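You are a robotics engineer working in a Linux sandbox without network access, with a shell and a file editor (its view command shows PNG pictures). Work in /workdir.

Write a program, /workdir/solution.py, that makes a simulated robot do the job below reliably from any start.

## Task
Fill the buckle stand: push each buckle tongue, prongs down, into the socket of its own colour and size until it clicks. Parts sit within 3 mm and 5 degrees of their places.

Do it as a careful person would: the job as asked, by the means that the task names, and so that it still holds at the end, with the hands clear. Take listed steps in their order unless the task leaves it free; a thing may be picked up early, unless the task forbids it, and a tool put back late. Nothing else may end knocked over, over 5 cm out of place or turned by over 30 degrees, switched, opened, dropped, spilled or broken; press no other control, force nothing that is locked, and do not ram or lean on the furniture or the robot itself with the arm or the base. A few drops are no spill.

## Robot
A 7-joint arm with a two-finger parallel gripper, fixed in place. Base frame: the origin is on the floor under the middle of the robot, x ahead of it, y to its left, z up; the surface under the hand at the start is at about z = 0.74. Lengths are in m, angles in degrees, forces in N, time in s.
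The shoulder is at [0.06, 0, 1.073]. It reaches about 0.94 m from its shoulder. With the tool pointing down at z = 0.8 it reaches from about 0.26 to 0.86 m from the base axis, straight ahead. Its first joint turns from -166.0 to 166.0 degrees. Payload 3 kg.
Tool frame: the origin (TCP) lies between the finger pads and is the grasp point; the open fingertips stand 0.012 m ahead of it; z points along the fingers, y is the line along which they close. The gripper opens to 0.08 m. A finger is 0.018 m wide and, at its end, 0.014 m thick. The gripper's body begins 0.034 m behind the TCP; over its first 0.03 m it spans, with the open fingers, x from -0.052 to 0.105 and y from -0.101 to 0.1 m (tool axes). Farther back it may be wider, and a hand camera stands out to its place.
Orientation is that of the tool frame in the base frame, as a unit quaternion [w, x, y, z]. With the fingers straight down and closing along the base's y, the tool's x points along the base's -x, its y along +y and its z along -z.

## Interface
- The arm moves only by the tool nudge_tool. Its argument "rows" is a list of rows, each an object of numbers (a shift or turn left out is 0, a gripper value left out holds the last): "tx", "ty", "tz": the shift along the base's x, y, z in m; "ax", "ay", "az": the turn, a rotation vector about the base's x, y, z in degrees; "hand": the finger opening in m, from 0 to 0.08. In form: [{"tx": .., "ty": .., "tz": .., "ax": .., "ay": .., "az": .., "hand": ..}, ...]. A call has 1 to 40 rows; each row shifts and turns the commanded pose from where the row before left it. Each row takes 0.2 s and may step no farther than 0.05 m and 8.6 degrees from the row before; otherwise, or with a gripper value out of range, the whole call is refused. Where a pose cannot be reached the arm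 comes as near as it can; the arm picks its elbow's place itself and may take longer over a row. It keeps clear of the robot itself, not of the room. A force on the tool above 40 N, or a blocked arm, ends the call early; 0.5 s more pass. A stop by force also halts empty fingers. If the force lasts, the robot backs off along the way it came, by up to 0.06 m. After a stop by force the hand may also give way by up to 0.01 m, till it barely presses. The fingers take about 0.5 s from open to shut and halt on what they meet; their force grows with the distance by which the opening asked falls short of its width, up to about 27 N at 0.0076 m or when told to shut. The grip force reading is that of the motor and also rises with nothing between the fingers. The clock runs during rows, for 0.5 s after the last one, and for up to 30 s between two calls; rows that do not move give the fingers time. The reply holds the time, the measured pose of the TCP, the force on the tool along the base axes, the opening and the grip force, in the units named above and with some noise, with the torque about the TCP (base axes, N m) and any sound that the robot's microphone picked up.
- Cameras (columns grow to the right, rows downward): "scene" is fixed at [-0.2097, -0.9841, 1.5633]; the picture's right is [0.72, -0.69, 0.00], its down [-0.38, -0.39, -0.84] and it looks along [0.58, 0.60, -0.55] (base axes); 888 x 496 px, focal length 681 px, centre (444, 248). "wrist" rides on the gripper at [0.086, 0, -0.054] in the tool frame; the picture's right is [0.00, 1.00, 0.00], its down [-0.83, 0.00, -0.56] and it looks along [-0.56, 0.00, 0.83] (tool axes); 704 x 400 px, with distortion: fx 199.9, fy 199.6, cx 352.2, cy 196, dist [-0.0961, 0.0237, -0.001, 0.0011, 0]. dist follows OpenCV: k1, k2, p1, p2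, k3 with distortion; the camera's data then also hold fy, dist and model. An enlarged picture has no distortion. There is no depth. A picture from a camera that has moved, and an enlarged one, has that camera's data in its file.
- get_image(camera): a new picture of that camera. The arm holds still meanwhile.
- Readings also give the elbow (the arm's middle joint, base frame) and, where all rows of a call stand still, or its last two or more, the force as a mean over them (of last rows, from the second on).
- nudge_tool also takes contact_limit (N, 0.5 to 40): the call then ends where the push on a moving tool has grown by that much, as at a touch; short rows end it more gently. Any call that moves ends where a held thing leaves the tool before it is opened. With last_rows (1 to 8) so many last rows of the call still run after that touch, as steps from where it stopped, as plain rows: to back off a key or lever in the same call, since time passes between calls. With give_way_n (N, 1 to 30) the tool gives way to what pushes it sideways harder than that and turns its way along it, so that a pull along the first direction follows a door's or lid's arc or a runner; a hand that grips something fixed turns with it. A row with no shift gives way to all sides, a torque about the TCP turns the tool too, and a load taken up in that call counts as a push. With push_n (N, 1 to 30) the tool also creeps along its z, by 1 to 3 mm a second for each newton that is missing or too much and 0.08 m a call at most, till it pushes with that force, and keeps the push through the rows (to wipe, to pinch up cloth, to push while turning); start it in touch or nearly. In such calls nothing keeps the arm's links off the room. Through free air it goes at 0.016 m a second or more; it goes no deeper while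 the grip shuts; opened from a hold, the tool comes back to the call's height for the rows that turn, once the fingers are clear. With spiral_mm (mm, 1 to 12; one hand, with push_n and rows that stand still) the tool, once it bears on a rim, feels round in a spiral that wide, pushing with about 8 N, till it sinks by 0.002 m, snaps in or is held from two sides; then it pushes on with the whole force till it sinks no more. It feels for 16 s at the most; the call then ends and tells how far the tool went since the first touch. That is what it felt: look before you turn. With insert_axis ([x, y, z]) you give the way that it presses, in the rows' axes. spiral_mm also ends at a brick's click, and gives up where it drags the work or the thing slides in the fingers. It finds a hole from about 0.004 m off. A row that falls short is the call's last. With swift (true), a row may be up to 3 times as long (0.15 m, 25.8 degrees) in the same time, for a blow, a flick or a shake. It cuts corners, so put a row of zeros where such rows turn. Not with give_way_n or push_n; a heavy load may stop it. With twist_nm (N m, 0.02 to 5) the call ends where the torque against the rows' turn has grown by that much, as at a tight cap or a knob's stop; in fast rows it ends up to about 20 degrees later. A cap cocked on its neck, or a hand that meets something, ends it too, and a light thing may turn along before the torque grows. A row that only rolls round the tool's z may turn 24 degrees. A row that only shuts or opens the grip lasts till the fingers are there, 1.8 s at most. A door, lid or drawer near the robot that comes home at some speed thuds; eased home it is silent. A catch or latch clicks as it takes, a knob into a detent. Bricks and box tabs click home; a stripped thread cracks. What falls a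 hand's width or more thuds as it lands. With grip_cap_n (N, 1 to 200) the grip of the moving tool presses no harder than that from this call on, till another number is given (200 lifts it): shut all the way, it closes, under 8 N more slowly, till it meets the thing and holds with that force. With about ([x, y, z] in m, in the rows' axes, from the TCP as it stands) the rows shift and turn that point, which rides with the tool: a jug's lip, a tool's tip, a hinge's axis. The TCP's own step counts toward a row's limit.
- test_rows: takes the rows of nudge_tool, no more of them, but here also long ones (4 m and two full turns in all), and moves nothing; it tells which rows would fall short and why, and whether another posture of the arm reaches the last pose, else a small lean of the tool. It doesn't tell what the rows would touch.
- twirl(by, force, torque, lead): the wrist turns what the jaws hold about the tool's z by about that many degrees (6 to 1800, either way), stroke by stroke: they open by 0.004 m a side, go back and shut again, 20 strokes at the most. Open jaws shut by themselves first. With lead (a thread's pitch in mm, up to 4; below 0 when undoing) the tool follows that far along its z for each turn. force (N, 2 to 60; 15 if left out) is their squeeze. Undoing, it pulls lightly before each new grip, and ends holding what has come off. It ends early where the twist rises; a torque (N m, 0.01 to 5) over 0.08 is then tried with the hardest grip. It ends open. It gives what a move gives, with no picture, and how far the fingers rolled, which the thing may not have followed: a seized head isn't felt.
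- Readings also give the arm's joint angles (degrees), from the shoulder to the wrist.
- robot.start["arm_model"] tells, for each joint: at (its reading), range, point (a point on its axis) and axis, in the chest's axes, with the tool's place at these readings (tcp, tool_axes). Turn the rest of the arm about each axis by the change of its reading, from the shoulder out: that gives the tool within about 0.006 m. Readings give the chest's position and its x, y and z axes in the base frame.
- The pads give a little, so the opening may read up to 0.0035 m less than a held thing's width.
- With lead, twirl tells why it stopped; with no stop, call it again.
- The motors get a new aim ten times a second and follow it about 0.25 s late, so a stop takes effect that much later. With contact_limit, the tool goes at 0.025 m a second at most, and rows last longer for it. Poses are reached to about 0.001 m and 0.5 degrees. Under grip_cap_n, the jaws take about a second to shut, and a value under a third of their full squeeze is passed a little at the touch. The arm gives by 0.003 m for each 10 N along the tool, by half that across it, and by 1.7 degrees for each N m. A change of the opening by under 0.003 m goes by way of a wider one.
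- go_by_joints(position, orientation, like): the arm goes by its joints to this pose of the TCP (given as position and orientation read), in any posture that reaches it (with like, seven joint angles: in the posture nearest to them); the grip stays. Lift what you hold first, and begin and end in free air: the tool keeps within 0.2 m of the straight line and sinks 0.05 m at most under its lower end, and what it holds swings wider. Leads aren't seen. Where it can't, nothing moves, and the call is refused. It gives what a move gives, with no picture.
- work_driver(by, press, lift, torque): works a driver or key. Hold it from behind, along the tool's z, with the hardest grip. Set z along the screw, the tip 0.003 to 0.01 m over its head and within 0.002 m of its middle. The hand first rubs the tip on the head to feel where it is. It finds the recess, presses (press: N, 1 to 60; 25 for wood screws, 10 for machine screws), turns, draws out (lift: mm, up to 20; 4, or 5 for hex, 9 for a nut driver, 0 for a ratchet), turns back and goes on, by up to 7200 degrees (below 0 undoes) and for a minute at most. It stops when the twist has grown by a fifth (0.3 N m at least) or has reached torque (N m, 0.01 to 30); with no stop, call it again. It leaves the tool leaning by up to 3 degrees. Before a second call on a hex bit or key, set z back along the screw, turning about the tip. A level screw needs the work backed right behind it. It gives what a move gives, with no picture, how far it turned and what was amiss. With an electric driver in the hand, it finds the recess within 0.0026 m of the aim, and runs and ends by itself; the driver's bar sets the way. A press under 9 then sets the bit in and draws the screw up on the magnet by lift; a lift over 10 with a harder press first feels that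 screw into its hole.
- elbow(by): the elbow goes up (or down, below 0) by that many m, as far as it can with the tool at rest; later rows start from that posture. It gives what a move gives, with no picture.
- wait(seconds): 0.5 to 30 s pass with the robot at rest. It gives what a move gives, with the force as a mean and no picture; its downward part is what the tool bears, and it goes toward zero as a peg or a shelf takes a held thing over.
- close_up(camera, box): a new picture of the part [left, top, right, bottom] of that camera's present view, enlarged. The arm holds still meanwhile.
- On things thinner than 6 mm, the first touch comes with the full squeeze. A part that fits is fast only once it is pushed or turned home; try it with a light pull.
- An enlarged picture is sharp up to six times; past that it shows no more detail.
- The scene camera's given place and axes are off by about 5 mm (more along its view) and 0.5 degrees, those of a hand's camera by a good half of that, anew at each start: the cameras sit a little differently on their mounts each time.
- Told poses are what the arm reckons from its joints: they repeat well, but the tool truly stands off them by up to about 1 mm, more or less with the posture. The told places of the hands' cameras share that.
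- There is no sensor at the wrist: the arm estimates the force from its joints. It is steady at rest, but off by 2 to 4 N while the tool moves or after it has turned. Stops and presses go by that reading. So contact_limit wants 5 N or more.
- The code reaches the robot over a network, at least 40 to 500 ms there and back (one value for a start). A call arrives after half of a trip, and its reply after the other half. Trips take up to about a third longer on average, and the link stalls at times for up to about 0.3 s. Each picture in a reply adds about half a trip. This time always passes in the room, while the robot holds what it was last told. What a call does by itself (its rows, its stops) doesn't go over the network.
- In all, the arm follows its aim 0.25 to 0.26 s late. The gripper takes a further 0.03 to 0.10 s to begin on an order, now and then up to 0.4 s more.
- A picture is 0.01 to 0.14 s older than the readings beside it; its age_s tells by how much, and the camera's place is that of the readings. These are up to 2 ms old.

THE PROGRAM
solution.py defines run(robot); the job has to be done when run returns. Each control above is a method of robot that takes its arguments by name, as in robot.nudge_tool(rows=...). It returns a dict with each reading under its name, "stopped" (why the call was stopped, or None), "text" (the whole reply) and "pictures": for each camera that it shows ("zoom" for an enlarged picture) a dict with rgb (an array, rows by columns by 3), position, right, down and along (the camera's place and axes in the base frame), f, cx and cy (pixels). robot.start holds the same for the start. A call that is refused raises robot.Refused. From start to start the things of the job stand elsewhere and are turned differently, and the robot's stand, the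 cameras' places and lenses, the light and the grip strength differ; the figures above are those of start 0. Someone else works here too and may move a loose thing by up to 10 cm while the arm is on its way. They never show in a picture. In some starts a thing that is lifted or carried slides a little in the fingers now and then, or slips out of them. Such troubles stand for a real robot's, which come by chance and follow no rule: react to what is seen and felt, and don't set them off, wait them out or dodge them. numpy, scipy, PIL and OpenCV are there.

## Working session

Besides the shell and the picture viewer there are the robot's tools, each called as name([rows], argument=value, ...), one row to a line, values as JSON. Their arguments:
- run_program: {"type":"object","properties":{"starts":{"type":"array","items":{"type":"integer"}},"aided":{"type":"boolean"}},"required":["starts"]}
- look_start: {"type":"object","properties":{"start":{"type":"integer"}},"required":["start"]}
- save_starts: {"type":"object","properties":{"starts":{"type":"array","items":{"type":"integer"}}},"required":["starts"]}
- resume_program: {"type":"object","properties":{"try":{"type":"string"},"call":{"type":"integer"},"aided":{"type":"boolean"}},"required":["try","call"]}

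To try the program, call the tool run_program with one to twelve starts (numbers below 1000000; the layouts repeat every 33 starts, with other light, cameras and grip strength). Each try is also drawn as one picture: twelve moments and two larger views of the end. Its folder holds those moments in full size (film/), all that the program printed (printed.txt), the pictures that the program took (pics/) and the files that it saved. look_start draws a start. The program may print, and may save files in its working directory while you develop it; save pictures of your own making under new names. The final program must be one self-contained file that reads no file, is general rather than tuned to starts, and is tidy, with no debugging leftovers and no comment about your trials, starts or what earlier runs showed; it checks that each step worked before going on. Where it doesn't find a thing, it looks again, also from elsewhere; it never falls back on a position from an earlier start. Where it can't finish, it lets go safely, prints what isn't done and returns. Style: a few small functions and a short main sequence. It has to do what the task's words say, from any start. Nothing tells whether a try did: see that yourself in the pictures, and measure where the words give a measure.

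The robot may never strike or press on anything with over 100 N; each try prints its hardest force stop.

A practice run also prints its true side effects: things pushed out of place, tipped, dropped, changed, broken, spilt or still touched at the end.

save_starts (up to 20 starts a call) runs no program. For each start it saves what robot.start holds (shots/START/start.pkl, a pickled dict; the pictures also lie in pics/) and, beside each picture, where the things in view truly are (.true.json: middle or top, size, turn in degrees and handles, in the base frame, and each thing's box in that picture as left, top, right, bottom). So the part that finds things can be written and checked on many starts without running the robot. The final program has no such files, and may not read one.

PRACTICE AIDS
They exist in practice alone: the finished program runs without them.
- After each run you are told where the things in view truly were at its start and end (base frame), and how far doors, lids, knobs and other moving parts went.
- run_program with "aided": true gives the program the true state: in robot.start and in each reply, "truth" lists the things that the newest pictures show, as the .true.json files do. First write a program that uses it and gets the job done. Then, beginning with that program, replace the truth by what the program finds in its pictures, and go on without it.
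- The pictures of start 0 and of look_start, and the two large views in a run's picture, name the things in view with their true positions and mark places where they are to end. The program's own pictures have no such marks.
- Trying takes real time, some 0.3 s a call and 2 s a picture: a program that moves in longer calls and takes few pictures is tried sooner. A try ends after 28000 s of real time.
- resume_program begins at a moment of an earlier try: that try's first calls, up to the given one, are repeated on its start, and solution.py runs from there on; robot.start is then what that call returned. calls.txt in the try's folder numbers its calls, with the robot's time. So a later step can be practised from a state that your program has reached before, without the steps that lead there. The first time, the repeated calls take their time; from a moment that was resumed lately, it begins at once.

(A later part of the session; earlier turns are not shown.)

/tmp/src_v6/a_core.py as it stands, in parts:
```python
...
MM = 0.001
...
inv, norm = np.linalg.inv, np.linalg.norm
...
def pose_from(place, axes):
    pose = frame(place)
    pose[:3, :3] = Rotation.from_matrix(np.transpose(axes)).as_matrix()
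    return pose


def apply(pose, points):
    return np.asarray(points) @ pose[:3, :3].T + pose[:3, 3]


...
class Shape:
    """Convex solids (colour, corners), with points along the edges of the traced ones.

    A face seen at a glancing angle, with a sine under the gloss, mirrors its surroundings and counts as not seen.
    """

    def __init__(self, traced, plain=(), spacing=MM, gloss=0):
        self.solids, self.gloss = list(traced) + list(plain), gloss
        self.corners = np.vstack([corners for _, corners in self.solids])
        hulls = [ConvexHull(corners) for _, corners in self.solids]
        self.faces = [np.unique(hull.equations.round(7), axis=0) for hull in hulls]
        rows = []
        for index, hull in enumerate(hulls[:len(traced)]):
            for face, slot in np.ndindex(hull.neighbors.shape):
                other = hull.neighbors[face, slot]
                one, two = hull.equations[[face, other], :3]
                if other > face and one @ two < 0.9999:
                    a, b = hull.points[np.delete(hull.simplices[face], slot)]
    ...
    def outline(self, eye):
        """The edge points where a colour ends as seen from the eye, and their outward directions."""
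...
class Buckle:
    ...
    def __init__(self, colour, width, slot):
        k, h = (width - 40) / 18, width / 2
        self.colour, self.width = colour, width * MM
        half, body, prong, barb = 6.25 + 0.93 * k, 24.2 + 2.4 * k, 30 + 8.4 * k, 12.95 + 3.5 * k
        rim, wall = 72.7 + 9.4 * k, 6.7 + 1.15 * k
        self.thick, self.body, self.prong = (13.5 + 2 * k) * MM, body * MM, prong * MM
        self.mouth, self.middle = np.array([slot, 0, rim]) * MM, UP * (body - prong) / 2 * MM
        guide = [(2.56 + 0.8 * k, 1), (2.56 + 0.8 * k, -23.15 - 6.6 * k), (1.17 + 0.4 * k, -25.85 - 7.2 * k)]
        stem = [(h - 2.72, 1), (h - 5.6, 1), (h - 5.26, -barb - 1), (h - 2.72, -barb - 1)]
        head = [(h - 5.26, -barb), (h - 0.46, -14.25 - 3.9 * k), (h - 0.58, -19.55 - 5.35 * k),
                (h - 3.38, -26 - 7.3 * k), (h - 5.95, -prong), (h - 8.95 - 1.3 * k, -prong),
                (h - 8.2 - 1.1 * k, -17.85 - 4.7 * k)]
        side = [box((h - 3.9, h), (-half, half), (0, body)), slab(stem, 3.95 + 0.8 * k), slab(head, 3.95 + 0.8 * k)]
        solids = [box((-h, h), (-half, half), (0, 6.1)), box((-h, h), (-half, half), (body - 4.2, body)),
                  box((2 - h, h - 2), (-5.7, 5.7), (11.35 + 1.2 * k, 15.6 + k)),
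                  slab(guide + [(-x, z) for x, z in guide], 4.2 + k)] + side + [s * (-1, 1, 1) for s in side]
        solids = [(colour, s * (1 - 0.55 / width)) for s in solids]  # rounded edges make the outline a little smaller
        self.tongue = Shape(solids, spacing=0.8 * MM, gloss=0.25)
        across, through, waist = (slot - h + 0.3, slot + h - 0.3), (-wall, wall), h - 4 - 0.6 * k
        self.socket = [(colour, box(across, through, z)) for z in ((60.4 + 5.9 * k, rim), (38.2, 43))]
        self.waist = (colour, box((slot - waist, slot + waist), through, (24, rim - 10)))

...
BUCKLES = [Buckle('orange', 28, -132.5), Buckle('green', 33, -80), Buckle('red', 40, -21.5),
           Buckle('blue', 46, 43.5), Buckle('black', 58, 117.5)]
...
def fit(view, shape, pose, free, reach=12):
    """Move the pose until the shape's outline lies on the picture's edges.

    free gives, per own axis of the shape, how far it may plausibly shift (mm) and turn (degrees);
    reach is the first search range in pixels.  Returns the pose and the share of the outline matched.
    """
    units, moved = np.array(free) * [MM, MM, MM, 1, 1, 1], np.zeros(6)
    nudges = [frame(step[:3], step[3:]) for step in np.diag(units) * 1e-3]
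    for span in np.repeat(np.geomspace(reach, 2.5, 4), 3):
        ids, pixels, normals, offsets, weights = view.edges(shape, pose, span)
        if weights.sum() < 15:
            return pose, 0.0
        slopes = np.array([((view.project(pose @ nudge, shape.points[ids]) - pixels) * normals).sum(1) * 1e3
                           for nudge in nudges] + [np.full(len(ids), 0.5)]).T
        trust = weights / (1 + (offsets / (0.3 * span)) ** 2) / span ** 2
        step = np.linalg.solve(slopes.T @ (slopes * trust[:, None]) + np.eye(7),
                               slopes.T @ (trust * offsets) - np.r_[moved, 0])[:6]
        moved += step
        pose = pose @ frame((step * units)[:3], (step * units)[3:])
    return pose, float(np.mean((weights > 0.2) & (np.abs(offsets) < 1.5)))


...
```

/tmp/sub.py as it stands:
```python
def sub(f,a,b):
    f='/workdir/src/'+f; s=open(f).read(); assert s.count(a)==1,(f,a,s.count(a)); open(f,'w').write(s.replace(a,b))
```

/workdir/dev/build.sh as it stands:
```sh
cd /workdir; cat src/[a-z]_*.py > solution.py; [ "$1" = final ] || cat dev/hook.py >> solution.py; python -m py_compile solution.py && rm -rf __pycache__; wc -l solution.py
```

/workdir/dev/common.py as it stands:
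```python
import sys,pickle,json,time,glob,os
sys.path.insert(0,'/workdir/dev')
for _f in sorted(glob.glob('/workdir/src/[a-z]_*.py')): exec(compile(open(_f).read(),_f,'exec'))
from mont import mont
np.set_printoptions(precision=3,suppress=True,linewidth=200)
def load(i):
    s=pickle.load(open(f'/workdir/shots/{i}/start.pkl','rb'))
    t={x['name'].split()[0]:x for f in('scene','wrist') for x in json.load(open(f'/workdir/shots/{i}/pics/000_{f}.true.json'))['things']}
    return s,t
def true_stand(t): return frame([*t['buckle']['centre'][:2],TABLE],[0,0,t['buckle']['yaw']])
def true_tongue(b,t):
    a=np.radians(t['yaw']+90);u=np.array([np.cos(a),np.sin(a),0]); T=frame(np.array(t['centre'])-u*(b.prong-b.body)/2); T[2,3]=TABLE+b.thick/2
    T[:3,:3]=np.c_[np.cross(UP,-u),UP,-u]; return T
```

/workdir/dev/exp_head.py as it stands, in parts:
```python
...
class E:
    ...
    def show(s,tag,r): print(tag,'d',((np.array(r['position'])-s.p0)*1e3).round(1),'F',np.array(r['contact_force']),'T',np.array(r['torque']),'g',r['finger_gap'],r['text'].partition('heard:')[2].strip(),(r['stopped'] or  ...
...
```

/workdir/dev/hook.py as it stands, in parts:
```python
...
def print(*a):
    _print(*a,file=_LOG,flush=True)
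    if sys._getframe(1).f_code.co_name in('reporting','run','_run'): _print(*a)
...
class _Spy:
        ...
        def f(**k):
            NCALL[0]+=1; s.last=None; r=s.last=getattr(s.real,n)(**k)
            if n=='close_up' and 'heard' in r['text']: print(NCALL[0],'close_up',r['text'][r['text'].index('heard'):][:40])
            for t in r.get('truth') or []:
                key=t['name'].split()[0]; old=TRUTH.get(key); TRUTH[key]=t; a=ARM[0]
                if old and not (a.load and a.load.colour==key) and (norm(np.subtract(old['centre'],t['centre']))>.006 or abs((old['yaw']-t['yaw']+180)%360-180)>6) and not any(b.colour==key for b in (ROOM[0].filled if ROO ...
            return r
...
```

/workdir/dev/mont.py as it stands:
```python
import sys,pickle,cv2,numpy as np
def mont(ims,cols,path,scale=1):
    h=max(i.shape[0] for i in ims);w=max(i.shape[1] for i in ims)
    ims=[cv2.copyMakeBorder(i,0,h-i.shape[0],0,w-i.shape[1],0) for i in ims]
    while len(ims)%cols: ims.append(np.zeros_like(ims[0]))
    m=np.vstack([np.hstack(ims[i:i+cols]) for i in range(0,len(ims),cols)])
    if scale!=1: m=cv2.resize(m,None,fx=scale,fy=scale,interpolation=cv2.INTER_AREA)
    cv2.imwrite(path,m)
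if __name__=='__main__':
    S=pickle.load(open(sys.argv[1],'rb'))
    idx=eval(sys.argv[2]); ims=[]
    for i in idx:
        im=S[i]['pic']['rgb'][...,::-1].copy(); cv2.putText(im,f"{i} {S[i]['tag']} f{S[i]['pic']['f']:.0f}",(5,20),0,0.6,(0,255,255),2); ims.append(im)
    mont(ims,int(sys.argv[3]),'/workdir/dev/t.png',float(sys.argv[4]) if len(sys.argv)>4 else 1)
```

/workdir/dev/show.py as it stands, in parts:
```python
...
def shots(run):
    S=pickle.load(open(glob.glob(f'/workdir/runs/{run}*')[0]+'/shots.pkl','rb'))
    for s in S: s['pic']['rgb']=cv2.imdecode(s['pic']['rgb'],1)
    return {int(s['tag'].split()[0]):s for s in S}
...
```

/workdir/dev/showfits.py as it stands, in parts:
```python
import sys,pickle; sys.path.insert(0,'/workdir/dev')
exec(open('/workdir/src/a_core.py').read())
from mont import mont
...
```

```bash
cd /workdir && grep -n "guess black" runs/029_start123/log.txt | cut -c1-170; sed -n '/^14[5-9] /,/^160 /p' runs/029_start123/log.txt | cut -c1-190 | head -24; python dev/show.py 029_start123 "[153,154,155,156]" 2 1 ; cat dev/show.py | head -30
```

```text
15:   17 wrist survey/survey/spot_t guess black 0.61 at [0.4925 0.3327 0.7484] up [-0.  1.  0.] yaw -16.9 
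54:   54 scene pick/spot_t guess black 0.18 at [0.4134 0.3989 0.7609] up [-0.04  0.82 -0.58] yaw -255.8 
55:   55 scene pick/spot_t guess black 0.18 at [0.6599 0.318  0.7597] up [-0.02  0.85  0.53] yaw -71.4 
56:   56 scene pick/spot_t guess black 0.16 at [0.6771 0.4664 0.7579] up [-0.07  0.86  0.51] yaw -91.7 
105:   100 scene pick/spot_t guess black 0.51 at [0.4913 0.3317 0.7481] up [0. 1. 0.] yaw -17.1 
108:   103 scene pick/find_t/spot_t guess black 0.40 at [0.4913 0.332  0.7481] up [ 0.  1. -0.] yaw -16.5 
109:   104 scene pick/find_t/spot_t guess black 0.35 at [0.7924 0.3085 0.7606] up [-0.47  0.88 -0.02] yaw 10.8 
150:   144 scene pick/spot_t guess black 0.27 at [0.5245 0.3328 0.7471] up [ 0.  1. -0.] yaw -107.3 
151:   145 scene pick/spot_t guess black 0.33 at [0.9155 0.2159 0.7576] up [0.02 0.88 0.48] yaw -81.0 
161:   155 wrist pick/find_t/spot_t guess black 0.64 at [0.2294 0.417  0.7481] up [-0.  1.  0.] yaw -225.5 
179:   172 scene pick/spot_t guess black 0.27 at [0.2847 0.5652 0.7469] up [ 0.  1. -0.] yaw 76.8 
180:   173 scene pick/spot_t guess black 0.30 at [0.4917 0.3322 0.748 ] up [ 0.  1. -0.] yaw -17.1 
181:   174 scene pick/spot_t guess black 0.22 at [0.5309 0.5688 0.7625] up [ 0.01  0.87 -0.5 ] yaw 68.0 
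188:   181 wrist pick/find_t/spot_t guess black 0.60 at [0.4892 0.3322 0.7478] up [0. 1. 0.] yaw -16.5 
217:   208 scene pick/spot_t guess black 0.49 at [0.4918 0.3322 0.7478] up [ 0.01  1.   -0.01] yaw -16.9 
218:   209 scene pick/spot_t guess black 0.22 at [0.5741 0.2876 0.7593] up [0.48 0.87 0.14] yaw -199.3 
219:   210 scene pick/spot_t guess black 0.28 at [0.6466 0.3022 0.7605] up [-0.51  0.86  0.02] yaw 9.9 
220:   213 scene pick/find_t/spot_t guess black 0.50 at [0.4918 0.3322 0.7477] up [ 0.01  1.   -0.01] yaw -16.9 
221:   214 scene pick/find_t/spot_t guess black 0.22 at [0.5741 0.2876 0.7595] up [0.48 0.87 0.14] yaw -199.4 
222:   215 scene pick/find_t/spot_t guess black 0.29 at [0.6492 0.2997 0.7601] up [0.48 0.87 0.05] yaw -157.8 
227:   221 wrist pick/find_t/spot_t guess black 0.62 at [0.493  0.3323 0.7485] up [-0.  1.  0.] yaw -17.0 
233:   227 wrist pick/find_t/spot_t guess black 0.80 at [0.4915 0.3302 0.7475] up [0. 1. 0.] yaw -17.1 
237:   231 wrist pick guess black 0.79 at [0.4908 0.3308 0.7474] up [-0.  1. -0.] yaw -17.1 
146 t207 pick/grip 1x{hand0.0635} p[0.5154 0.4548 0.8695] e[-0.3 0.1 -0.9] F[ 0.5 -0.3 0.1] g0.0632 q[ 77 33 -29 114 128 16 -119]   
147 t208 pick/travel/swing [ 80 21 -30 124 128 11 -119] p[0.4807 0.4185 0.9091] e[-0.5 0.2 -0.1] F[-1. -0.4 -1.1] g0.0632 q[ 80 22 -30 124 129 11 -120]   
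148 t210 pick/travel/swing [ 69 22 -19 124 89 25 -131] p[0.4487 0.4715 0.8928] e[-0.6 0.1 -0.6] F[ 0.1 -1.4 1.4] g0.0632 q[ 67 22 -16 124 88 24 -131]   
149 t212 pick/travel/swing [ 58 28 -7 112 50 43 -143] p[0.4175 0.5241 0.8774] e[ 0.1 -0.3 -0.2] F[ 0. -0.6 0.5] g0.0632 q[ 61 29 -11 111 52 44 -145]   
150 t213 pick/travel/swing [ 50 38 8 95 13 55 -156] p[0.3853 0.577 0.8615] e[-0.2 -0.4 -0.2] F[ 0.5 -0.9 1.1] g0.0632 q[ 48 38 11 95 11 55 -154]   
151 t215 pick/travel/swing [ 47 49 25 82 -23 62 -168] p[0.3538 0.6311 0.8461] e[0.2 0.6 0.2] F[ 1. -0.4 1.2] g0.0632 q[ 46 49 26 82 -24 63 -167]   
152 t216 pick/travel/swing [ 47 57 23 74 -24 54 -168] p[0.3882 0.6667 0.8059] e[-0.2 0.3 -0. ] F[ 0.2 -0.6 1.9] g0.0632 q[ 46 58 24 74 -26 54 -167]   
   153 wrist pick/find_t/spot_t stand unseen
   154 wrist pick/find_t/spot_t guess blue 0.98 at [0.3957 0.6811 0.7467] up [ 0.  1. -0.] yaw -27.0 
   155 wrist pick/find_t/spot_t guess black 0.64 at [0.2294 0.417  0.7481] up [-0.  1.  0.] yaw -225.5 
156 t222 pick/move 1x{tx-0.0009, ty-0.0018, tz-0.025, ax-0.1114, ay0.3947, az0.081} p[0.387 0.665 0.7805] e[-0.4 0.3 -0.4] F[0.5 0. 1.5] g0.0632 q[ 47 60 24 73 -26 52 -167]   
157 t224 pick/move 7x{tz-0.0036}{contact_limit8} p[0.3868 0.6646 0.7555] e[-0.6 -0.1 -0.4] F[ 0.9 0.7 -0.2] g0.0632 q[ 47 63 24 72 -27 51 -167]   
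158 t226 pick/grip 1x{hand0.0} p[0.3869 0.6646 0.7556] e[-0.5 -0.1 -0.3] F[ 0.7 0.5 -0.1] g0.0452 q[ 47 63 24 72 -27 51 -167]   
   159 wrist pick guess blue 0.90 at [0.3944 0.682  0.7475] up [-0.  1. -0.] yaw -26.9 
160 t228 pick/move 2x{tz0.025} p[0.3871 0.6647 0.8057] e[-0.3 0. -0.2] F[ 0.6 0.5 -0.3] g0.0452 q[ 46 58 25 74 -26 54 -167]   
exec(open('/workdir/dev/common.py').read())
def shots(run):
    S=pickle.load(open(glob.glob(f'/workdir/runs/{run}*')[0]+'/shots.pkl','rb'))
    for s in S: s['pic']['rgb']=cv2.imdecode(s['pic']['rgb'],1)
    return {int(s['tag'].split()[0]):s for s in S}
BK={b.colour:b for b in BUCKLES}
def drawfit(v,shape,pose,im,sc):
    ids,px,n,off,w=v.edges(shape,pose,2.5)
    for p,o,ww in zip(px*sc-.5,off,w):
        cv2.circle(im,(int(p[0]*8),int(p[1]*8)),8,(0,255,255) if ww>.2 and abs(o)<1.5 else ((255,0,255) if ww>.2 else (255,255,255)),-1,cv2.LINE_AA,3)
if __name__=='__main__':
    S=shots(sys.argv[1]); ims=[]; sc=float(sys.argv[4]) if len(sys.argv)>4 else 1
    for i in eval(sys.argv[2]):
        if i not in S: continue
        s=S[i]; v=View(s['pic'],s['offset']); k=704*sc/s['pic']['rgb'].shape[1]; im=cv2.resize(s['pic']['rgb'][...,::-1],None,fx=k,fy=k,interpolation=cv2.INTER_CUBIC); score=0
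        if s['fits']:
            name,P,score,_=max(s['fits'],key=lambda f:f[2]); drawfit(v,stand_shape() if name=='stand' else BK[name].tongue,P,im,k)
        cv2.putText(im,f"{s['tag'][:60]} {score:.2f}",(5,16),0,0.5,(0,0,0),3); cv2.putText(im,f"{s['tag'][:60]} {score:.2f}",(5,16),0,0.5,(0,255,255),1); ims.append(im)
    mont(ims,int(sys.argv[3]),'/workdir/dev/t.png')
```

View /workdir/dev/t.png

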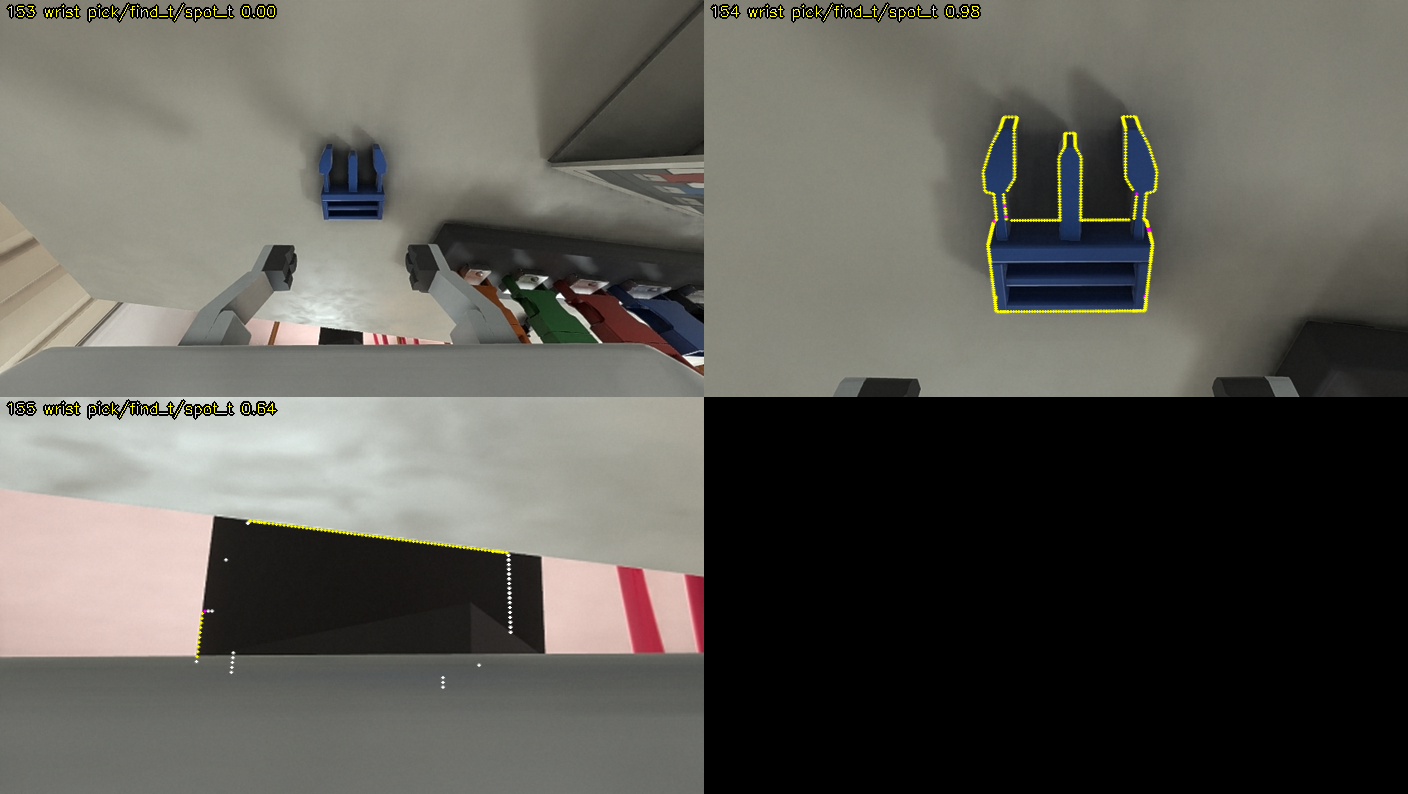

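```bash
cd /workdir && cat dev/common.py | head -20; cat > dev/outl.py <<'EOF'
import sys
exec(open('/workdir/dev/common.py').read())
BK={b.colour:b for b in BUCKLES}
rows=[]
for pat in sys.argv[1:]:
  for d in sorted(glob.glob(f'/workdir/runs/{pat}_*')):
    if not os.path.exists(d+'/shots.pkl'): continue
    S=pickle.load(open(d+'/shots.pkl','rb'))
    for s in S:
        F=[f for f in s['fits'] if f[0]!='stand' and f[2]>0.45]
        if not F: continue
        name,P,score,_=max(F,key=lambda f:f[2]); b=BK[name]
        pic=s['pic']; pose=pose_from(pic['position'],[pic[a] for a in ('right','down','along')])@s['offset']
        ids,_=b.tongue.outline((inv(P)@pose)[:3,3])
        rows.append((len(ids)*0.8e-3/b.width,score,d.split('/')[-1],s['tag'][:50],name,apply(P,b.middle).round(3),P[2,:3].round(1)))
rows.sort(key=lambda r:r[0]); print(len(rows),np.percentile([r[0] for r in rows],[0,.5,1,5,50]).round(2))
for r in rows[:40]: print(f'{r[0]:.2f} {r[1]:.2f}',*r[2:])
EOF
sed -i '2s/^/import os\n/' dev/outl.py; timeout 550 python dev/outl.py 029 033 036 024 025 026 027 028
```

```text
import sys,pickle,json,time,glob,os
sys.path.insert(0,'/workdir/dev')
for _f in sorted(glob.glob('/workdir/src/[a-z]_*.py')): exec(compile(open(_f).read(),_f,'exec'))
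from mont import mont
np.set_printoptions(precision=3,suppress=True,linewidth=200)
def load(i):
    s=pickle.load(open(f'/workdir/shots/{i}/start.pkl','rb'))
    t={x['name'].split()[0]:x for f in('scene','wrist') for x in json.load(open(f'/workdir/shots/{i}/pics/000_{f}.true.json'))['things']}
    return s,t
def true_stand(t): return frame([*t['buckle']['centre'][:2],TABLE],[0,0,t['buckle']['yaw']])
def true_tongue(b,t):
    a=np.radians(t['yaw']+90);u=np.array([np.cos(a),np.sin(a),0]); T=frame(np.array(t['centre'])-u*(b.prong-b.body)/2); T[2,3]=TABLE+b.thick/2
    T[:3,:3]=np.c_[np.cross(UP,-u),UP,-u]; return T
2134 [ 1.92  3.63  4.91  6.   10.2 ]
1.92 0.64 029_start123 155 wrist pick/find_t/spot_t black [0.229 0.417 0.748] [-0.  1.  0.]
1.92 0.58 024_start14 192 wrist pick/find_t/spot_t/spot_t black [ 0.478 -0.257  0.747] [-0.  1. -0.]
2.05 0.95 024_start8 155 wrist pick/find_t/spot_t/spot_t blue [0.378 0.598 0.748] [0. 1. 0.]
2.07 0.82 025_start8 156 wrist pick/find_t/spot_t/spot_t blue [0.378 0.601 0.747] [-0.  1.  0.]
2.35 0.89 024_start1 277 wrist pick/find_t/spot_t/spot_t blue [0.486 0.533 0.746] [-0.  1. -0.]
2.59 0.90 025_start4 149 wrist pick/find_t/spot_t/spot_t blue [0.604 0.204 0.747] [0. 1. 0.]
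3.29 0.94 036_start314 166 wrist pick/find_t/spot_t blue [0.829 0.05  0.745] [0. 1. 0.]
3.42 0.79 024_start16 251 wrist pick/find_t/spot_t/spot_t red [ 0.982 -0.02   0.748] [0. 1. 0.]
3.49 0.70 024_start16 72 wrist pick/find_t/spot_t/spot_t orange [0.634 0.074 0.755] [-1.  0. -0.]
3.49 0.71 024_start16 78 wrist pick/find_t/spot_t/spot_t orange [0.634 0.074 0.755] [-1.  0. -0.]
3.55 0.79 025_start2 200 wrist pick/find_t/spot_t/spot_t blue [ 0.468 -0.342  0.747] [-0.  1. -0.]
3.67 0.49 029_start128 148 wrist pick/find_t/spot_t blue [ 0.503 -0.424  0.748] [0. 1. 0.]
3.73 0.94 029_start128 57 wrist pick/find_t/spot_t green [ 0.357 -0.435  0.746] [-0.  1. -0.]
3.74 0.79 024_start8 277 scene pick/spot_t/spot_t blue [0.377 0.284 0.768] [ 0.  0. -1.]
3.85 0.92 029_start132 54 wrist pick/find_t/spot_t green [0.583 0.041 0.746] [ 0.  1. -0.]
3.86 0.73 029_start124 135 wrist pick/find_t/spot_t blue [0.639 0.158 0.748] [-0.  1.  0.]
4.05 0.73 025_start6 97 scene pick/spot_t/spot_t green [0.593 0.256 0.761] [-0. -0.  1.]
4.09 0.75 024_start16 49 scene pick/spot_t/spot_t orange [0.617 0.193 0.754] [-1.  0. -0.]
4.19 0.47 033_start242 179 wrist pick/find_t/spot_t black [0.503 0.856 0.764] [-0.   0.9 -0.5]
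4.86 0.49 024_start20 760 wrist pick/find_t/spot_t/spot_t orange [0.59  0.438 0.766] [-0. -0. -1.]
4.89 0.72 024_start10 210 wrist pick/find_t/spot_t/spot_t blue [0.525 0.552 0.747] [-0.  1. -0.]
4.91 0.47 024_start20 1094 wrist pick/find_t/spot_t/spot_t orange [0.59  0.438 0.767] [-0. -0. -1.]
4.91 0.48 024_start20 1131 wrist pick/find_t/spot_t/spot_t orange [0.59  0.438 0.767] [-0. -0. -1.]
4.92 0.68 024_start20 997 wrist pick/find_t/spot_t/spot_t blue [0.415 0.591 0.773] [-0.  0. -1.]
4.99 0.66 024_start20 720 wrist pick/find_t/spot_t/spot_t blue [0.415 0.591 0.773] [-0.  0. -1.]
4.99 0.66 024_start20 805 wrist pick/find_t/spot_t/spot_t blue [0.415 0.591 0.773] [-0.  0. -1.]
4.99 0.66 024_start20 1034 wrist pick/find_t/spot_t/spot_t blue [0.415 0.591 0.773] [-0.  0. -1.]
4.99 0.65 024_start20 1115 wrist pick/find_t/spot_t/spot_t blue [0.415 0.591 0.773] [-0.  0. -1.]
4.99 0.65 024_start20 1189 wrist pick/find_t/spot_t/spot_t blue [0.415 0.591 0.773] [-0.  0. -1.]
4.99 0.67 024_start20 1270 wrist pick/find_t/spot_t/spot_t blue [0.415 0.591 0.773] [-0.  0. -1.]
4.99 0.65 024_start20 1307 wrist pick/find_t/spot_t/spot_t blue [0.415 0.591 0.773] [-0.  0. -1.]
4.99 0.66 024_start20 1344 wrist pick/find_t/spot_t/spot_t blue [0.415 0.591 0.773] [-0.  0. -1.]
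4.99 0.66 024_start20 1405 wrist pick/find_t/spot_t/spot_t blue [0.415 0.591 0.773] [-0.  0. -1.]
4.99 0.66 024_start20 1555 wrist pick/find_t/spot_t/spot_t blue [0.415 0.591 0.773] [-0.  0. -1.]
5.01 0.67 024_start20 842 wrist pick/find_t/spot_t/spot_t blue [0.415 0.591 0.773] [-0.  0. -1.]
5.03 0.93 036_start315 126 wrist pick/find_t/spot_t blue [0.466 0.55  0.746] [-0.  1.  0.]
5.03 0.67 024_start20 683 wrist pick/find_t/spot_t/spot_t blue [0.415 0.591 0.773] [-0.  0. -1.]
5.03 0.66 024_start20 1078 wrist pick/find_t/spot_t/spot_t blue [0.415 0.591 0.773] [-0.  0. -1.]
5.03 0.66 024_start20 1432 wrist pick/find_t/spot_t/spot_t blue [0.415 0.591 0.774] [-0.  0. -1.]
5.04 0.95 029_start127 53 scene pick/spot_t green [0.211 0.38  0.747] [-0.  1. -0.]
```

```bash
cd /workdir && cat > /tmp/e3.py <<'EOF'
exec(open('/tmp/sub.py').read())
sub('a_core.py', '''counts as not seen.
    """

    def __init__(self, traced, plain=(), spacing=MM, gloss=0):
        self.solids, self.gloss = list(traced) + list(plain), gloss
''', '''counts as not seen.
    It takes an outline of some least length to tell the shape from other things.
    """

    def __init__(self, traced, plain=(), spacing=MM, gloss=0, least=0):
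        self.solids, self.gloss, self.fewest = list(traced) + list(plain), gloss, least / spacing
''')
sub('a_core.py', "Shape(solids, spacing=0.8 * MM, gloss=0.25)", "Shape(solids, spacing=0.8 * MM, gloss=0.25, least=3.3 * self.width)")
sub('a_core.py', "    return pose, float(np.mean((weights > 0.2) & (np.abs(offsets) < 1.5)))", "    return pose, np.sum((weights > 0.2) & (np.abs(offsets) < 1.5)) / max(len(ids), shape.fewest)")
EOF
python /tmp/e3.py; cat dev/regress.py | cut -c1-220
```

```text
exec(open('/workdir/dev/show.py').read().split("if __name__")[0])
for run in sys.argv[1:]:
    S=shots(run); n=0
    for i,s in S.items():
        for name,P,sc,place in s['fits']:
            if np.shape(place)==(3,) and sc<=.66:
                Q,sq=tongue_guess(View(s['pic'],s['offset']),BK[name],place); n+=1
                if sq>.45 and not near(P,Q,.002,3): print(run,s['tag'],name,'%.2f -> %.2f'%(sc,sq),Q[2,:3])
    print(run,n,flush=True)
```

```bash
cd /workdir && cat > dev/regress2.py <<'EOF'
exec(open('/workdir/dev/show.py').read().split("if __name__")[0])
# re-score every accepted tongue fit with the present scoring; list those that change
n=0
for pat in sys.argv[1:]:
  for d in sorted(glob.glob(f'/workdir/runs/{pat}_*')):
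    if not os.path.exists(d+'/shots.pkl'): continue
    for s in pickle.load(open(d+'/shots.pkl','rb')):
        F=[f for f in s['fits'] if f[0]!='stand' and f[2]>0.5]
        if not F: continue
        name,P,score,_=max(F,key=lambda f:f[2]); b=BK[name]; pic=s['pic']
        pose=pose_from(pic['position'],[pic[a] for a in ('right','down','along')])@s['offset']
        ids,_=b.tongue.outline((inv(P)@pose)[:3,3]); q=apply(inv(pose)@P,b.tongue.points[ids]); px=q[:,:2]/q[:,2:]*pic['f']+(pic['cx'],pic['cy'])
        size=np.array(cv2.imdecode(pic['rgb'],1).shape[1::-1]); k=((px>3)&(px<size-3)).all(1).sum(); n+=1
        if k<b.tongue.fewest: print(d.split('/')[-1],s['tag'][:50],name,'%.2f -> %.2f'%(score,score*k/b.tongue.fewest))
print(n)
EOF
timeout 570 python dev/regress2.py 029 033 036 024 025 026 027 028
```

```text
029_start123 155 wrist pick/find_t/spot_t black 0.64 -> 0.37
029_start123 181 wrist pick/find_t/spot_t black 0.60 -> 0.55
029_start129 16 wrist survey/survey/spot_t black 0.59 -> 0.29
029_start132 54 wrist pick/find_t/spot_t green 0.92 -> 0.81
033_start242 78 wrist pick/find_t/spot_t blue 0.68 -> 0.63
033_start250 14 wrist survey/survey/spot_t red 0.67 -> 0.44
033_start250 52 wrist pick/find_t/spot_t green 0.73 -> 0.58
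033_start250 53 wrist pick/find_t/spot_t blue 0.86 -> 0.79
036_start314 166 wrist pick/find_t/spot_t blue 0.94 -> 0.93
036_start316 54 wrist pick/find_t/spot_t blue 0.81 -> 0.64
024_start1 277 wrist pick/find_t/spot_t/spot_t blue 0.89 -> 0.59
024_start10 79 wrist pick/find_t/spot_t/spot_t blue 0.66 -> 0.39
024_start14 192 wrist pick/find_t/spot_t/spot_t black 0.58 -> 0.34
024_start16 251 wrist pick/find_t/spot_t/spot_t red 0.79 -> 0.49
024_start8 155 wrist pick/find_t/spot_t/spot_t blue 0.95 -> 0.59
025_start11 90 wrist pick/find_t/spot_t/spot_t red 0.67 -> 0.55
025_start11 126 wrist pick/find_t/spot_t/spot_t blue 0.69 -> 0.60
025_start2 200 wrist pick/find_t/spot_t/spot_t blue 0.79 -> 0.57
025_start4 149 wrist pick/find_t/spot_t/spot_t blue 0.90 -> 0.46
025_start8 156 wrist pick/find_t/spot_t/spot_t blue 0.82 -> 0.51
2073
```

```bash
cd /workdir && awk 'length>120{print FILENAME": "FNR}' src/*.py; bash dev/build.sh
```

```text
1143 solution.py
```

run_program(starts=[324,325,326,327,328,329,330,331,332,347,349,336])

```text
start 324: the program ran to its end; ended at 653 s after 385 calls; force stops 0; side effects: none; picture: runs/037_start324/film.png
truly, at the start (base frame, m): buckle stand middle [0.768, -0.23, 0.781], turned 80.0 degrees; orange buckle tongue middle [0.687, -0.54, 0.746], turned -42.0 degrees; green buckle tongue middle [0.746, 0.024, 0.746], turned -74.0 degrees; red buckle tongue middle [0.666, -0.453, 0.747], turned -129.0 degrees; blue buckle tongue middle [0.851, 0.008, 0.747], turned -48.0 degrees; black buckle tongue middle [0.618, -0.258, 0.748], turned -81.0 degrees
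truly, at the end (base frame, m): buckle stand middle [0.768, -0.23, 0.781], turned 80.0 degrees; orange buckle tongue middle [0.632, -0.566, 0.746], turned -46.0 degrees; green buckle tongue middle [0.754, -0.309, 0.807], turned 80.0 degrees; red buckle tongue middle [0.764, -0.252, 0.81], turned 80.0 degrees; blue buckle tongue middle [0.775, -0.188, 0.812], turned 80.0 degrees; black buckle tongue middle [0.788, -0.115, 0.817], turned 80.0 degrees; leaflet middle [0.965, -0.27, 0.873], turned -90.0 degrees
Laying the orange tongue down: there is no clear way
Laying the orange tongue down: there is no clear way
Laying the orange tongue down: there is no clear way
Laying the orange tongue down: there is no clear way
Laying the orange tongue down: there is no clear way
Laying the orange tongue down: there is no clear way
Laying the orange tongue down: there is no clear way
Laying the orange tongue down: there is no clear way
Not done. Sockets still to fill: orange.

start 325: the program ran to its end; ended at 452 s after 344 calls; force stops 0; side effects: none; picture: runs/037_start325/film.png
truly, at the start (base frame, m): buckle stand middle [0.425, 0.339, 0.781], turned -53.0 degrees; orange buckle tongue middle [0.454, 0.048, 0.746], turned 1.0 degrees; green buckle tongue middle [0.209, 0.379, 0.746], turned -62.0 degrees; red buckle tongue middle [0.617, 0.121, 0.747], turned -98.0 degrees; blue buckle tongue middle [0.217, 0.521, 0.747], turned -72.0 degrees; black buckle tongue middle [0.262, 0.258, 0.748], turned -38.0 degrees
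truly, at the end (base frame, m): buckle stand middle [0.425, 0.339, 0.781], turned -53.0 degrees; orange buckle tongue middle [0.344, 0.444, 0.805], turned 128.0 degrees; green buckle tongue middle [0.376, 0.403, 0.807], turned 127.0 degrees; red buckle tongue middle [0.412, 0.356, 0.81], turned 127.0 degrees; blue buckle tongue middle [0.451, 0.304, 0.812], turned 128.0 degrees; black buckle tongue middle [0.496, 0.246, 0.817], turned 128.0 degrees; leaflet middle [0.581, 0.442, 0.873], turned -44.0 degrees
The red tongue: the arm was stopped on its way
Laying the red tongue down: the arm was stopped on its way
The red tongue: the arm was stopped on its way
The red tongue: the arm was stopped on its way
Laying the red tongue down: the arm was stopped on its way
All five tongues are home.

start 326: the program ran to its end; ended at 262 s after 212 calls; force stops 0; side effects: none; picture: runs/037_start326/film.png
truly, at the start (base frame, m): buckle stand middle [0.222, -0.599, 0.781], turned -124.0 degrees; orange buckle tongue middle [-0.136, -0.715, 0.746], turned -90.0 degrees; green buckle tongue middle [0.356, -0.433, 0.746], turned -151.0 degrees; red buckle tongue middle [-0.004, -0.819, 0.747], turned -139.0 degrees; blue buckle tongue middle [0.502, -0.431, 0.747], turned -110.0 degrees; black buckle tongue middle [0.109, -0.519, 0.748], turned -157.0 degrees; leaflet middle [0.341, -0.748, 0.873], turned -135.0 degrees
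truly, at the end (base frame, m): buckle stand middle [0.222, -0.599, 0.781], turned -124.0 degrees; orange buckle tongue middle [0.297, -0.489, 0.805], turned 56.0 degrees; green buckle tongue middle [0.267, -0.532, 0.807], turned 56.0 degrees; red buckle tongue middle [0.235, -0.581, 0.81], turned 56.0 degrees; blue buckle tongue middle [0.198, -0.634, 0.812], turned 56.0 degrees; black buckle tongue middle [0.157, -0.696, 0.817], turned 56.0 degrees; leaflet middle [0.341, -0.748, 0.873], turned -135.0 degrees
All five tongues are home.

start 327: the program ran to its end; ended at 343 s after 250 calls; force stops 0; side effects: none; picture: runs/037_start327/film.png
truly, at the start (base frame, m): buckle stand middle [0.399, -0.528, 0.781], turned 45.0 degrees; orange buckle tongue middle [0.137, -0.719, 0.746], turned -135.0 degrees; green buckle tongue middle [0.354, -0.333, 0.746], turned -163.0 degrees; red buckle tongue middle [0.315, -0.832, 0.747], turned -162.0 degrees; blue buckle tongue middle [0.583, -0.343, 0.747], turned -113.0 degrees; black buckle tongue middle [0.177, -0.623, 0.748], turned -134.0 degrees
truly, at the end (base frame, m): buckle stand middle [0.398, -0.528, 0.781], turned 45.0 degrees; orange buckle tongue middle [0.305, -0.622, 0.805], turned 46.0 degrees; green buckle tongue middle [0.342, -0.585, 0.807], turned 46.0 degrees; red buckle tongue middle [0.383, -0.544, 0.81], turned 45.0 degrees; blue buckle tongue middle [0.429, -0.498, 0.812], turned 45.0 degrees; black buckle tongue middle [0.481, -0.445, 0.817], turned 45.0 degrees; leaflet middle [0.539, -0.671, 0.873], turned -133.0 degrees
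All five tongues are home.

start 328: the program ran to its end; ended at 294 s after 218 calls; force stops 0; side effects: none; picture: runs/037_start328/film.png
truly, at the start (base frame, m): buckle stand middle [0.689, -0.325, 0.781], turned 99.0 degrees; orange buckle tongue middle [0.577, -0.608, 0.746], turned -97.0 degrees; green buckle tongue middle [0.633, -0.084, 0.746], turned -91.0 degrees; red buckle tongue middle [0.654, -0.63, 0.747], turned -89.0 degrees; blue buckle tongue middle [0.735, 0.029, 0.747], turned -106.0 degrees; black buckle tongue middle [0.573, -0.233, 0.748], turned -85.0 degrees
truly, at the end (base frame, m): buckle stand middle [0.689, -0.325, 0.781], turned 98.0 degrees; orange buckle tongue middle [0.709, -0.457, 0.805], turned 98.0 degrees; green buckle tongue middle [0.701, -0.405, 0.807], turned 98.0 degrees; red buckle tongue middle [0.692, -0.347, 0.81], turned 98.0 degrees; blue buckle tongue middle [0.683, -0.283, 0.812], turned 98.0 degrees; black buckle tongue middle [0.672, -0.21, 0.817], turned 98.0 degrees; leaflet middle [0.879, -0.28, 0.873], turned -90.0 degrees
All five tongues are home.

start 329: the program ran to its end; ended at 279 s after 204 calls; force stops 0; side effects: none; picture: runs/037_start329/film.png
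truly, at the start (base frame, m): buckle stand middle [0.686, 0.196, 0.781], turned -53.0 degrees; orange buckle tongue middle [0.784, -0.102, 0.746], turned 5.0 degrees; green buckle tongue middle [0.349, 0.276, 0.746], turned -27.0 degrees; red buckle tongue middle [0.934, 0.034, 0.747], turned -103.0 degrees; blue buckle tongue middle [0.461, 0.306, 0.747], turned -56.0 degrees; black buckle tongue middle [0.556, 0.124, 0.748], turned -22.0 degrees
truly, at the end (base frame, m): buckle stand middle [0.686, 0.196, 0.781], turned -53.0 degrees; orange buckle tongue middle [0.605, 0.302, 0.805], turned 129.0 degrees; green buckle tongue middle [0.637, 0.26, 0.807], turned 127.0 degrees; red buckle tongue middle [0.672, 0.213, 0.81], turned 127.0 degrees; blue buckle tongue middle [0.712, 0.162, 0.812], turned 128.0 degrees; black buckle tongue middle [0.757, 0.103, 0.817], turned 128.0 degrees; leaflet middle [0.841, 0.317, 0.873], turned -46.0 degrees
All five tongues are home.

start 330: the program ran to its end; ended at 358 s after 233 calls; force stops 0; side effects: none; picture: runs/037_start330/film.png
truly, at the start (base frame, m): buckle stand middle [0.623, -0.315, 0.781], turned -91.0 degrees; orange buckle tongue middle [0.512, -0.464, 0.746], turned -72.0 degrees; green buckle tongue middle [0.586, 0.046, 0.746], turned -103.0 degrees; red buckle tongue middle [0.592, -0.586, 0.747], turned -121.0 degrees; blue buckle tongue middle [0.713, 0.017, 0.747], turned -51.0 degrees; black buckle tongue middle [0.477, -0.324, 0.748], turned -103.0 degrees
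truly, at the end (base frame, m): buckle stand middle [0.622, -0.315, 0.781], turned -91.0 degrees; orange buckle tongue middle [0.624, -0.182, 0.805], turned 91.0 degrees; green buckle tongue middle [0.624, -0.235, 0.807], turned 90.0 degrees; red buckle tongue middle [0.623, -0.293, 0.81], turned 89.0 degrees; blue buckle tongue middle [0.622, -0.358, 0.812], turned 90.0 degrees; black buckle tongue middle [0.621, -0.432, 0.817], turned 89.0 degrees; leaflet middle [0.79, -0.362, 0.873], turned -91.0 degrees
All five tongues are home.

start 331: the program ran to its end; ended at 361 s after 239 calls; force stops 0; side effects: none; picture: runs/037_start331/film.png
truly, at the start (base frame, m): buckle stand middle [0.66, 0.377, 0.781], turned 130.0 degrees; orange buckle tongue middle [0.923, 0.133, 0.746], turned -18.0 degrees; green buckle tongue middle [0.457, 0.386, 0.746], turned -37.0 degrees; red buckle tongue middle [0.791, 0.123, 0.747], turned -32.0 degrees; blue buckle tongue middle [0.484, 0.535, 0.747], turned -52.0 degrees; black buckle tongue middle [0.58, 0.239, 0.748], turned -21.0 degrees
truly, at the end (base frame, m): buckle stand middle [0.66, 0.377, 0.781], turned 130.0 degrees; orange buckle tongue middle [0.745, 0.275, 0.805], turned 130.0 degrees; green buckle tongue middle [0.711, 0.315, 0.807], turned 131.0 degrees; red buckle tongue middle [0.674, 0.36, 0.81], turned 130.0 degrees; blue buckle tongue middle [0.632, 0.41, 0.812], turned 130.0 degrees; black buckle tongue middle [0.585, 0.467, 0.817], turned 130.0 degrees; leaflet middle [0.757, 0.53, 0.873], turned -47.0 degrees
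All five tongues are home.

start 332: the program ran to its end; ended at 297 s after 230 calls; force stops 0; side effects: none; picture: runs/037_start332/film.png
truly, at the start (base frame, m): buckle stand middle [0.275, -0.54, 0.781], turned -140.0 degrees; orange buckle tongue middle [-0.017, -0.63, 0.746], turned -131.0 degrees; green buckle tongue middle [0.351, -0.281, 0.746], turned -128.0 degrees; red buckle tongue middle [0.109, -0.828, 0.747], turned 175.0 degrees; blue buckle tongue middle [0.465, -0.343, 0.747], turned -105.0 degrees; black buckle tongue middle [0.197, -0.397, 0.748], turned -146.0 degrees
truly, at the end (base frame, m): buckle stand middle [0.275, -0.539, 0.781], turned -140.0 degrees; orange buckle tongue middle [0.377, -0.454, 0.805], turned 40.0 degrees; green buckle tongue middle [0.337, -0.488, 0.807], turned 40.0 degrees; red buckle tongue middle [0.292, -0.525, 0.81], turned 40.0 degrees; blue buckle tongue middle [0.242, -0.567, 0.812], turned 40.0 degrees; black buckle tongue middle [0.186, -0.615, 0.817], turned 40.0 degrees; leaflet middle [0.397, -0.67, 0.873], turned -134.0 degrees
All five tongues are home.

start 347: the program ran to its end; ended at 317 s after 250 calls; force stops 0; side effects: none; picture: runs/037_start347/film.png
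truly, at the start (base frame, m): buckle stand middle [0.77, -0.185, 0.781], turned -99.0 degrees; orange buckle tongue middle [0.657, -0.551, 0.746], turned -56.0 degrees; green buckle tongue middle [0.598, 0.072, 0.746], turned -88.0 degrees; red buckle tongue middle [0.75, -0.447, 0.747], turned -128.0 degrees; blue buckle tongue middle [0.832, 0.047, 0.747], turned -71.0 degrees; black buckle tongue middle [0.635, -0.164, 0.748], turned -62.0 degrees
truly, at the end (base frame, m): buckle stand middle [0.77, -0.185, 0.781], turned -99.0 degrees; orange buckle tongue middle [0.79, -0.054, 0.805], turned 81.0 degrees; green buckle tongue middle [0.782, -0.106, 0.807], turned 82.0 degrees; red buckle tongue middle [0.774, -0.164, 0.81], turned 82.0 degrees; blue buckle tongue middle [0.764, -0.228, 0.812], turned 82.0 degrees; black buckle tongue middle [0.753, -0.301, 0.817], turned 82.0 degrees; leaflet middle [0.959, -0.265, 0.873], turned -92.0 degrees
All five tongues are home.

start 349: the program ran to its end; ended at 388 s after 299 calls; force stops 0; side effects: none; picture: runs/037_start349/film.png
truly, at the start (base frame, m): buckle stand middle [0.343, 0.634, 0.781], turned -10.0 degrees; orange buckle tongue middle [0.596, 0.465, 0.746], turned 38.0 degrees; green buckle tongue middle [0.107, 0.568, 0.746], turned -50.0 degrees; red buckle tongue middle [0.589, 0.616, 0.747], turned -4.0 degrees; blue buckle tongue middle [0.03, 0.617, 0.747], turned -17.0 degrees; black buckle tongue middle [0.228, 0.46, 0.748], turned -36.0 degrees
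truly, at the end (base frame, m): buckle stand middle [0.342, 0.634, 0.781], turned -10.0 degrees; orange buckle tongue middle [0.211, 0.658, 0.805], turned 170.0 degrees; green buckle tongue middle [0.263, 0.648, 0.807], turned 170.0 degrees; red buckle tongue middle [0.32, 0.638, 0.81], turned 170.0 degrees; blue buckle tongue middle [0.384, 0.626, 0.812], turned 170.0 degrees; black buckle tongue middle [0.457, 0.613, 0.817], turned 170.0 degrees; leaflet middle [0.28, 0.829, 0.873], turned 0.0 degrees
The black tongue: the tongue does not settle over its socket
All five tongues are home.

start 336: the program ran to its end; ended at 336 s after 234 calls; force stops 0; side effects: none; picture: runs/037_start336/film.png
truly, at the start (base frame, m): buckle stand middle [0.698, 0.26, 0.781], turned -38.0 degrees; orange buckle tongue middle [0.798, 0.069, 0.746], turned -22.0 degrees; green buckle tongue middle [0.393, 0.332, 0.746], turned -37.0 degrees; red buckle tongue middle [0.946, 0.048, 0.747], turned -51.0 degrees; blue buckle tongue middle [0.518, 0.445, 0.747], turned -27.0 degrees; black buckle tongue middle [0.64, 0.073, 0.748], turned -64.0 degrees
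truly, at the end (base frame, m): buckle stand middle [0.697, 0.26, 0.781], turned -38.0 degrees; orange buckle tongue middle [0.593, 0.342, 0.805], turned 142.0 degrees; green buckle tongue middle [0.634, 0.309, 0.807], turned 141.0 degrees; red buckle tongue middle [0.68, 0.273, 0.81], turned 141.0 degrees; blue buckle tongue middle [0.731, 0.233, 0.812], turned 142.0 degrees; black buckle tongue middle [0.79, 0.187, 0.817], turned 142.0 degrees; leaflet middle [0.833, 0.382, 0.873], turned -46.0 degrees
All five tongues are home.
```

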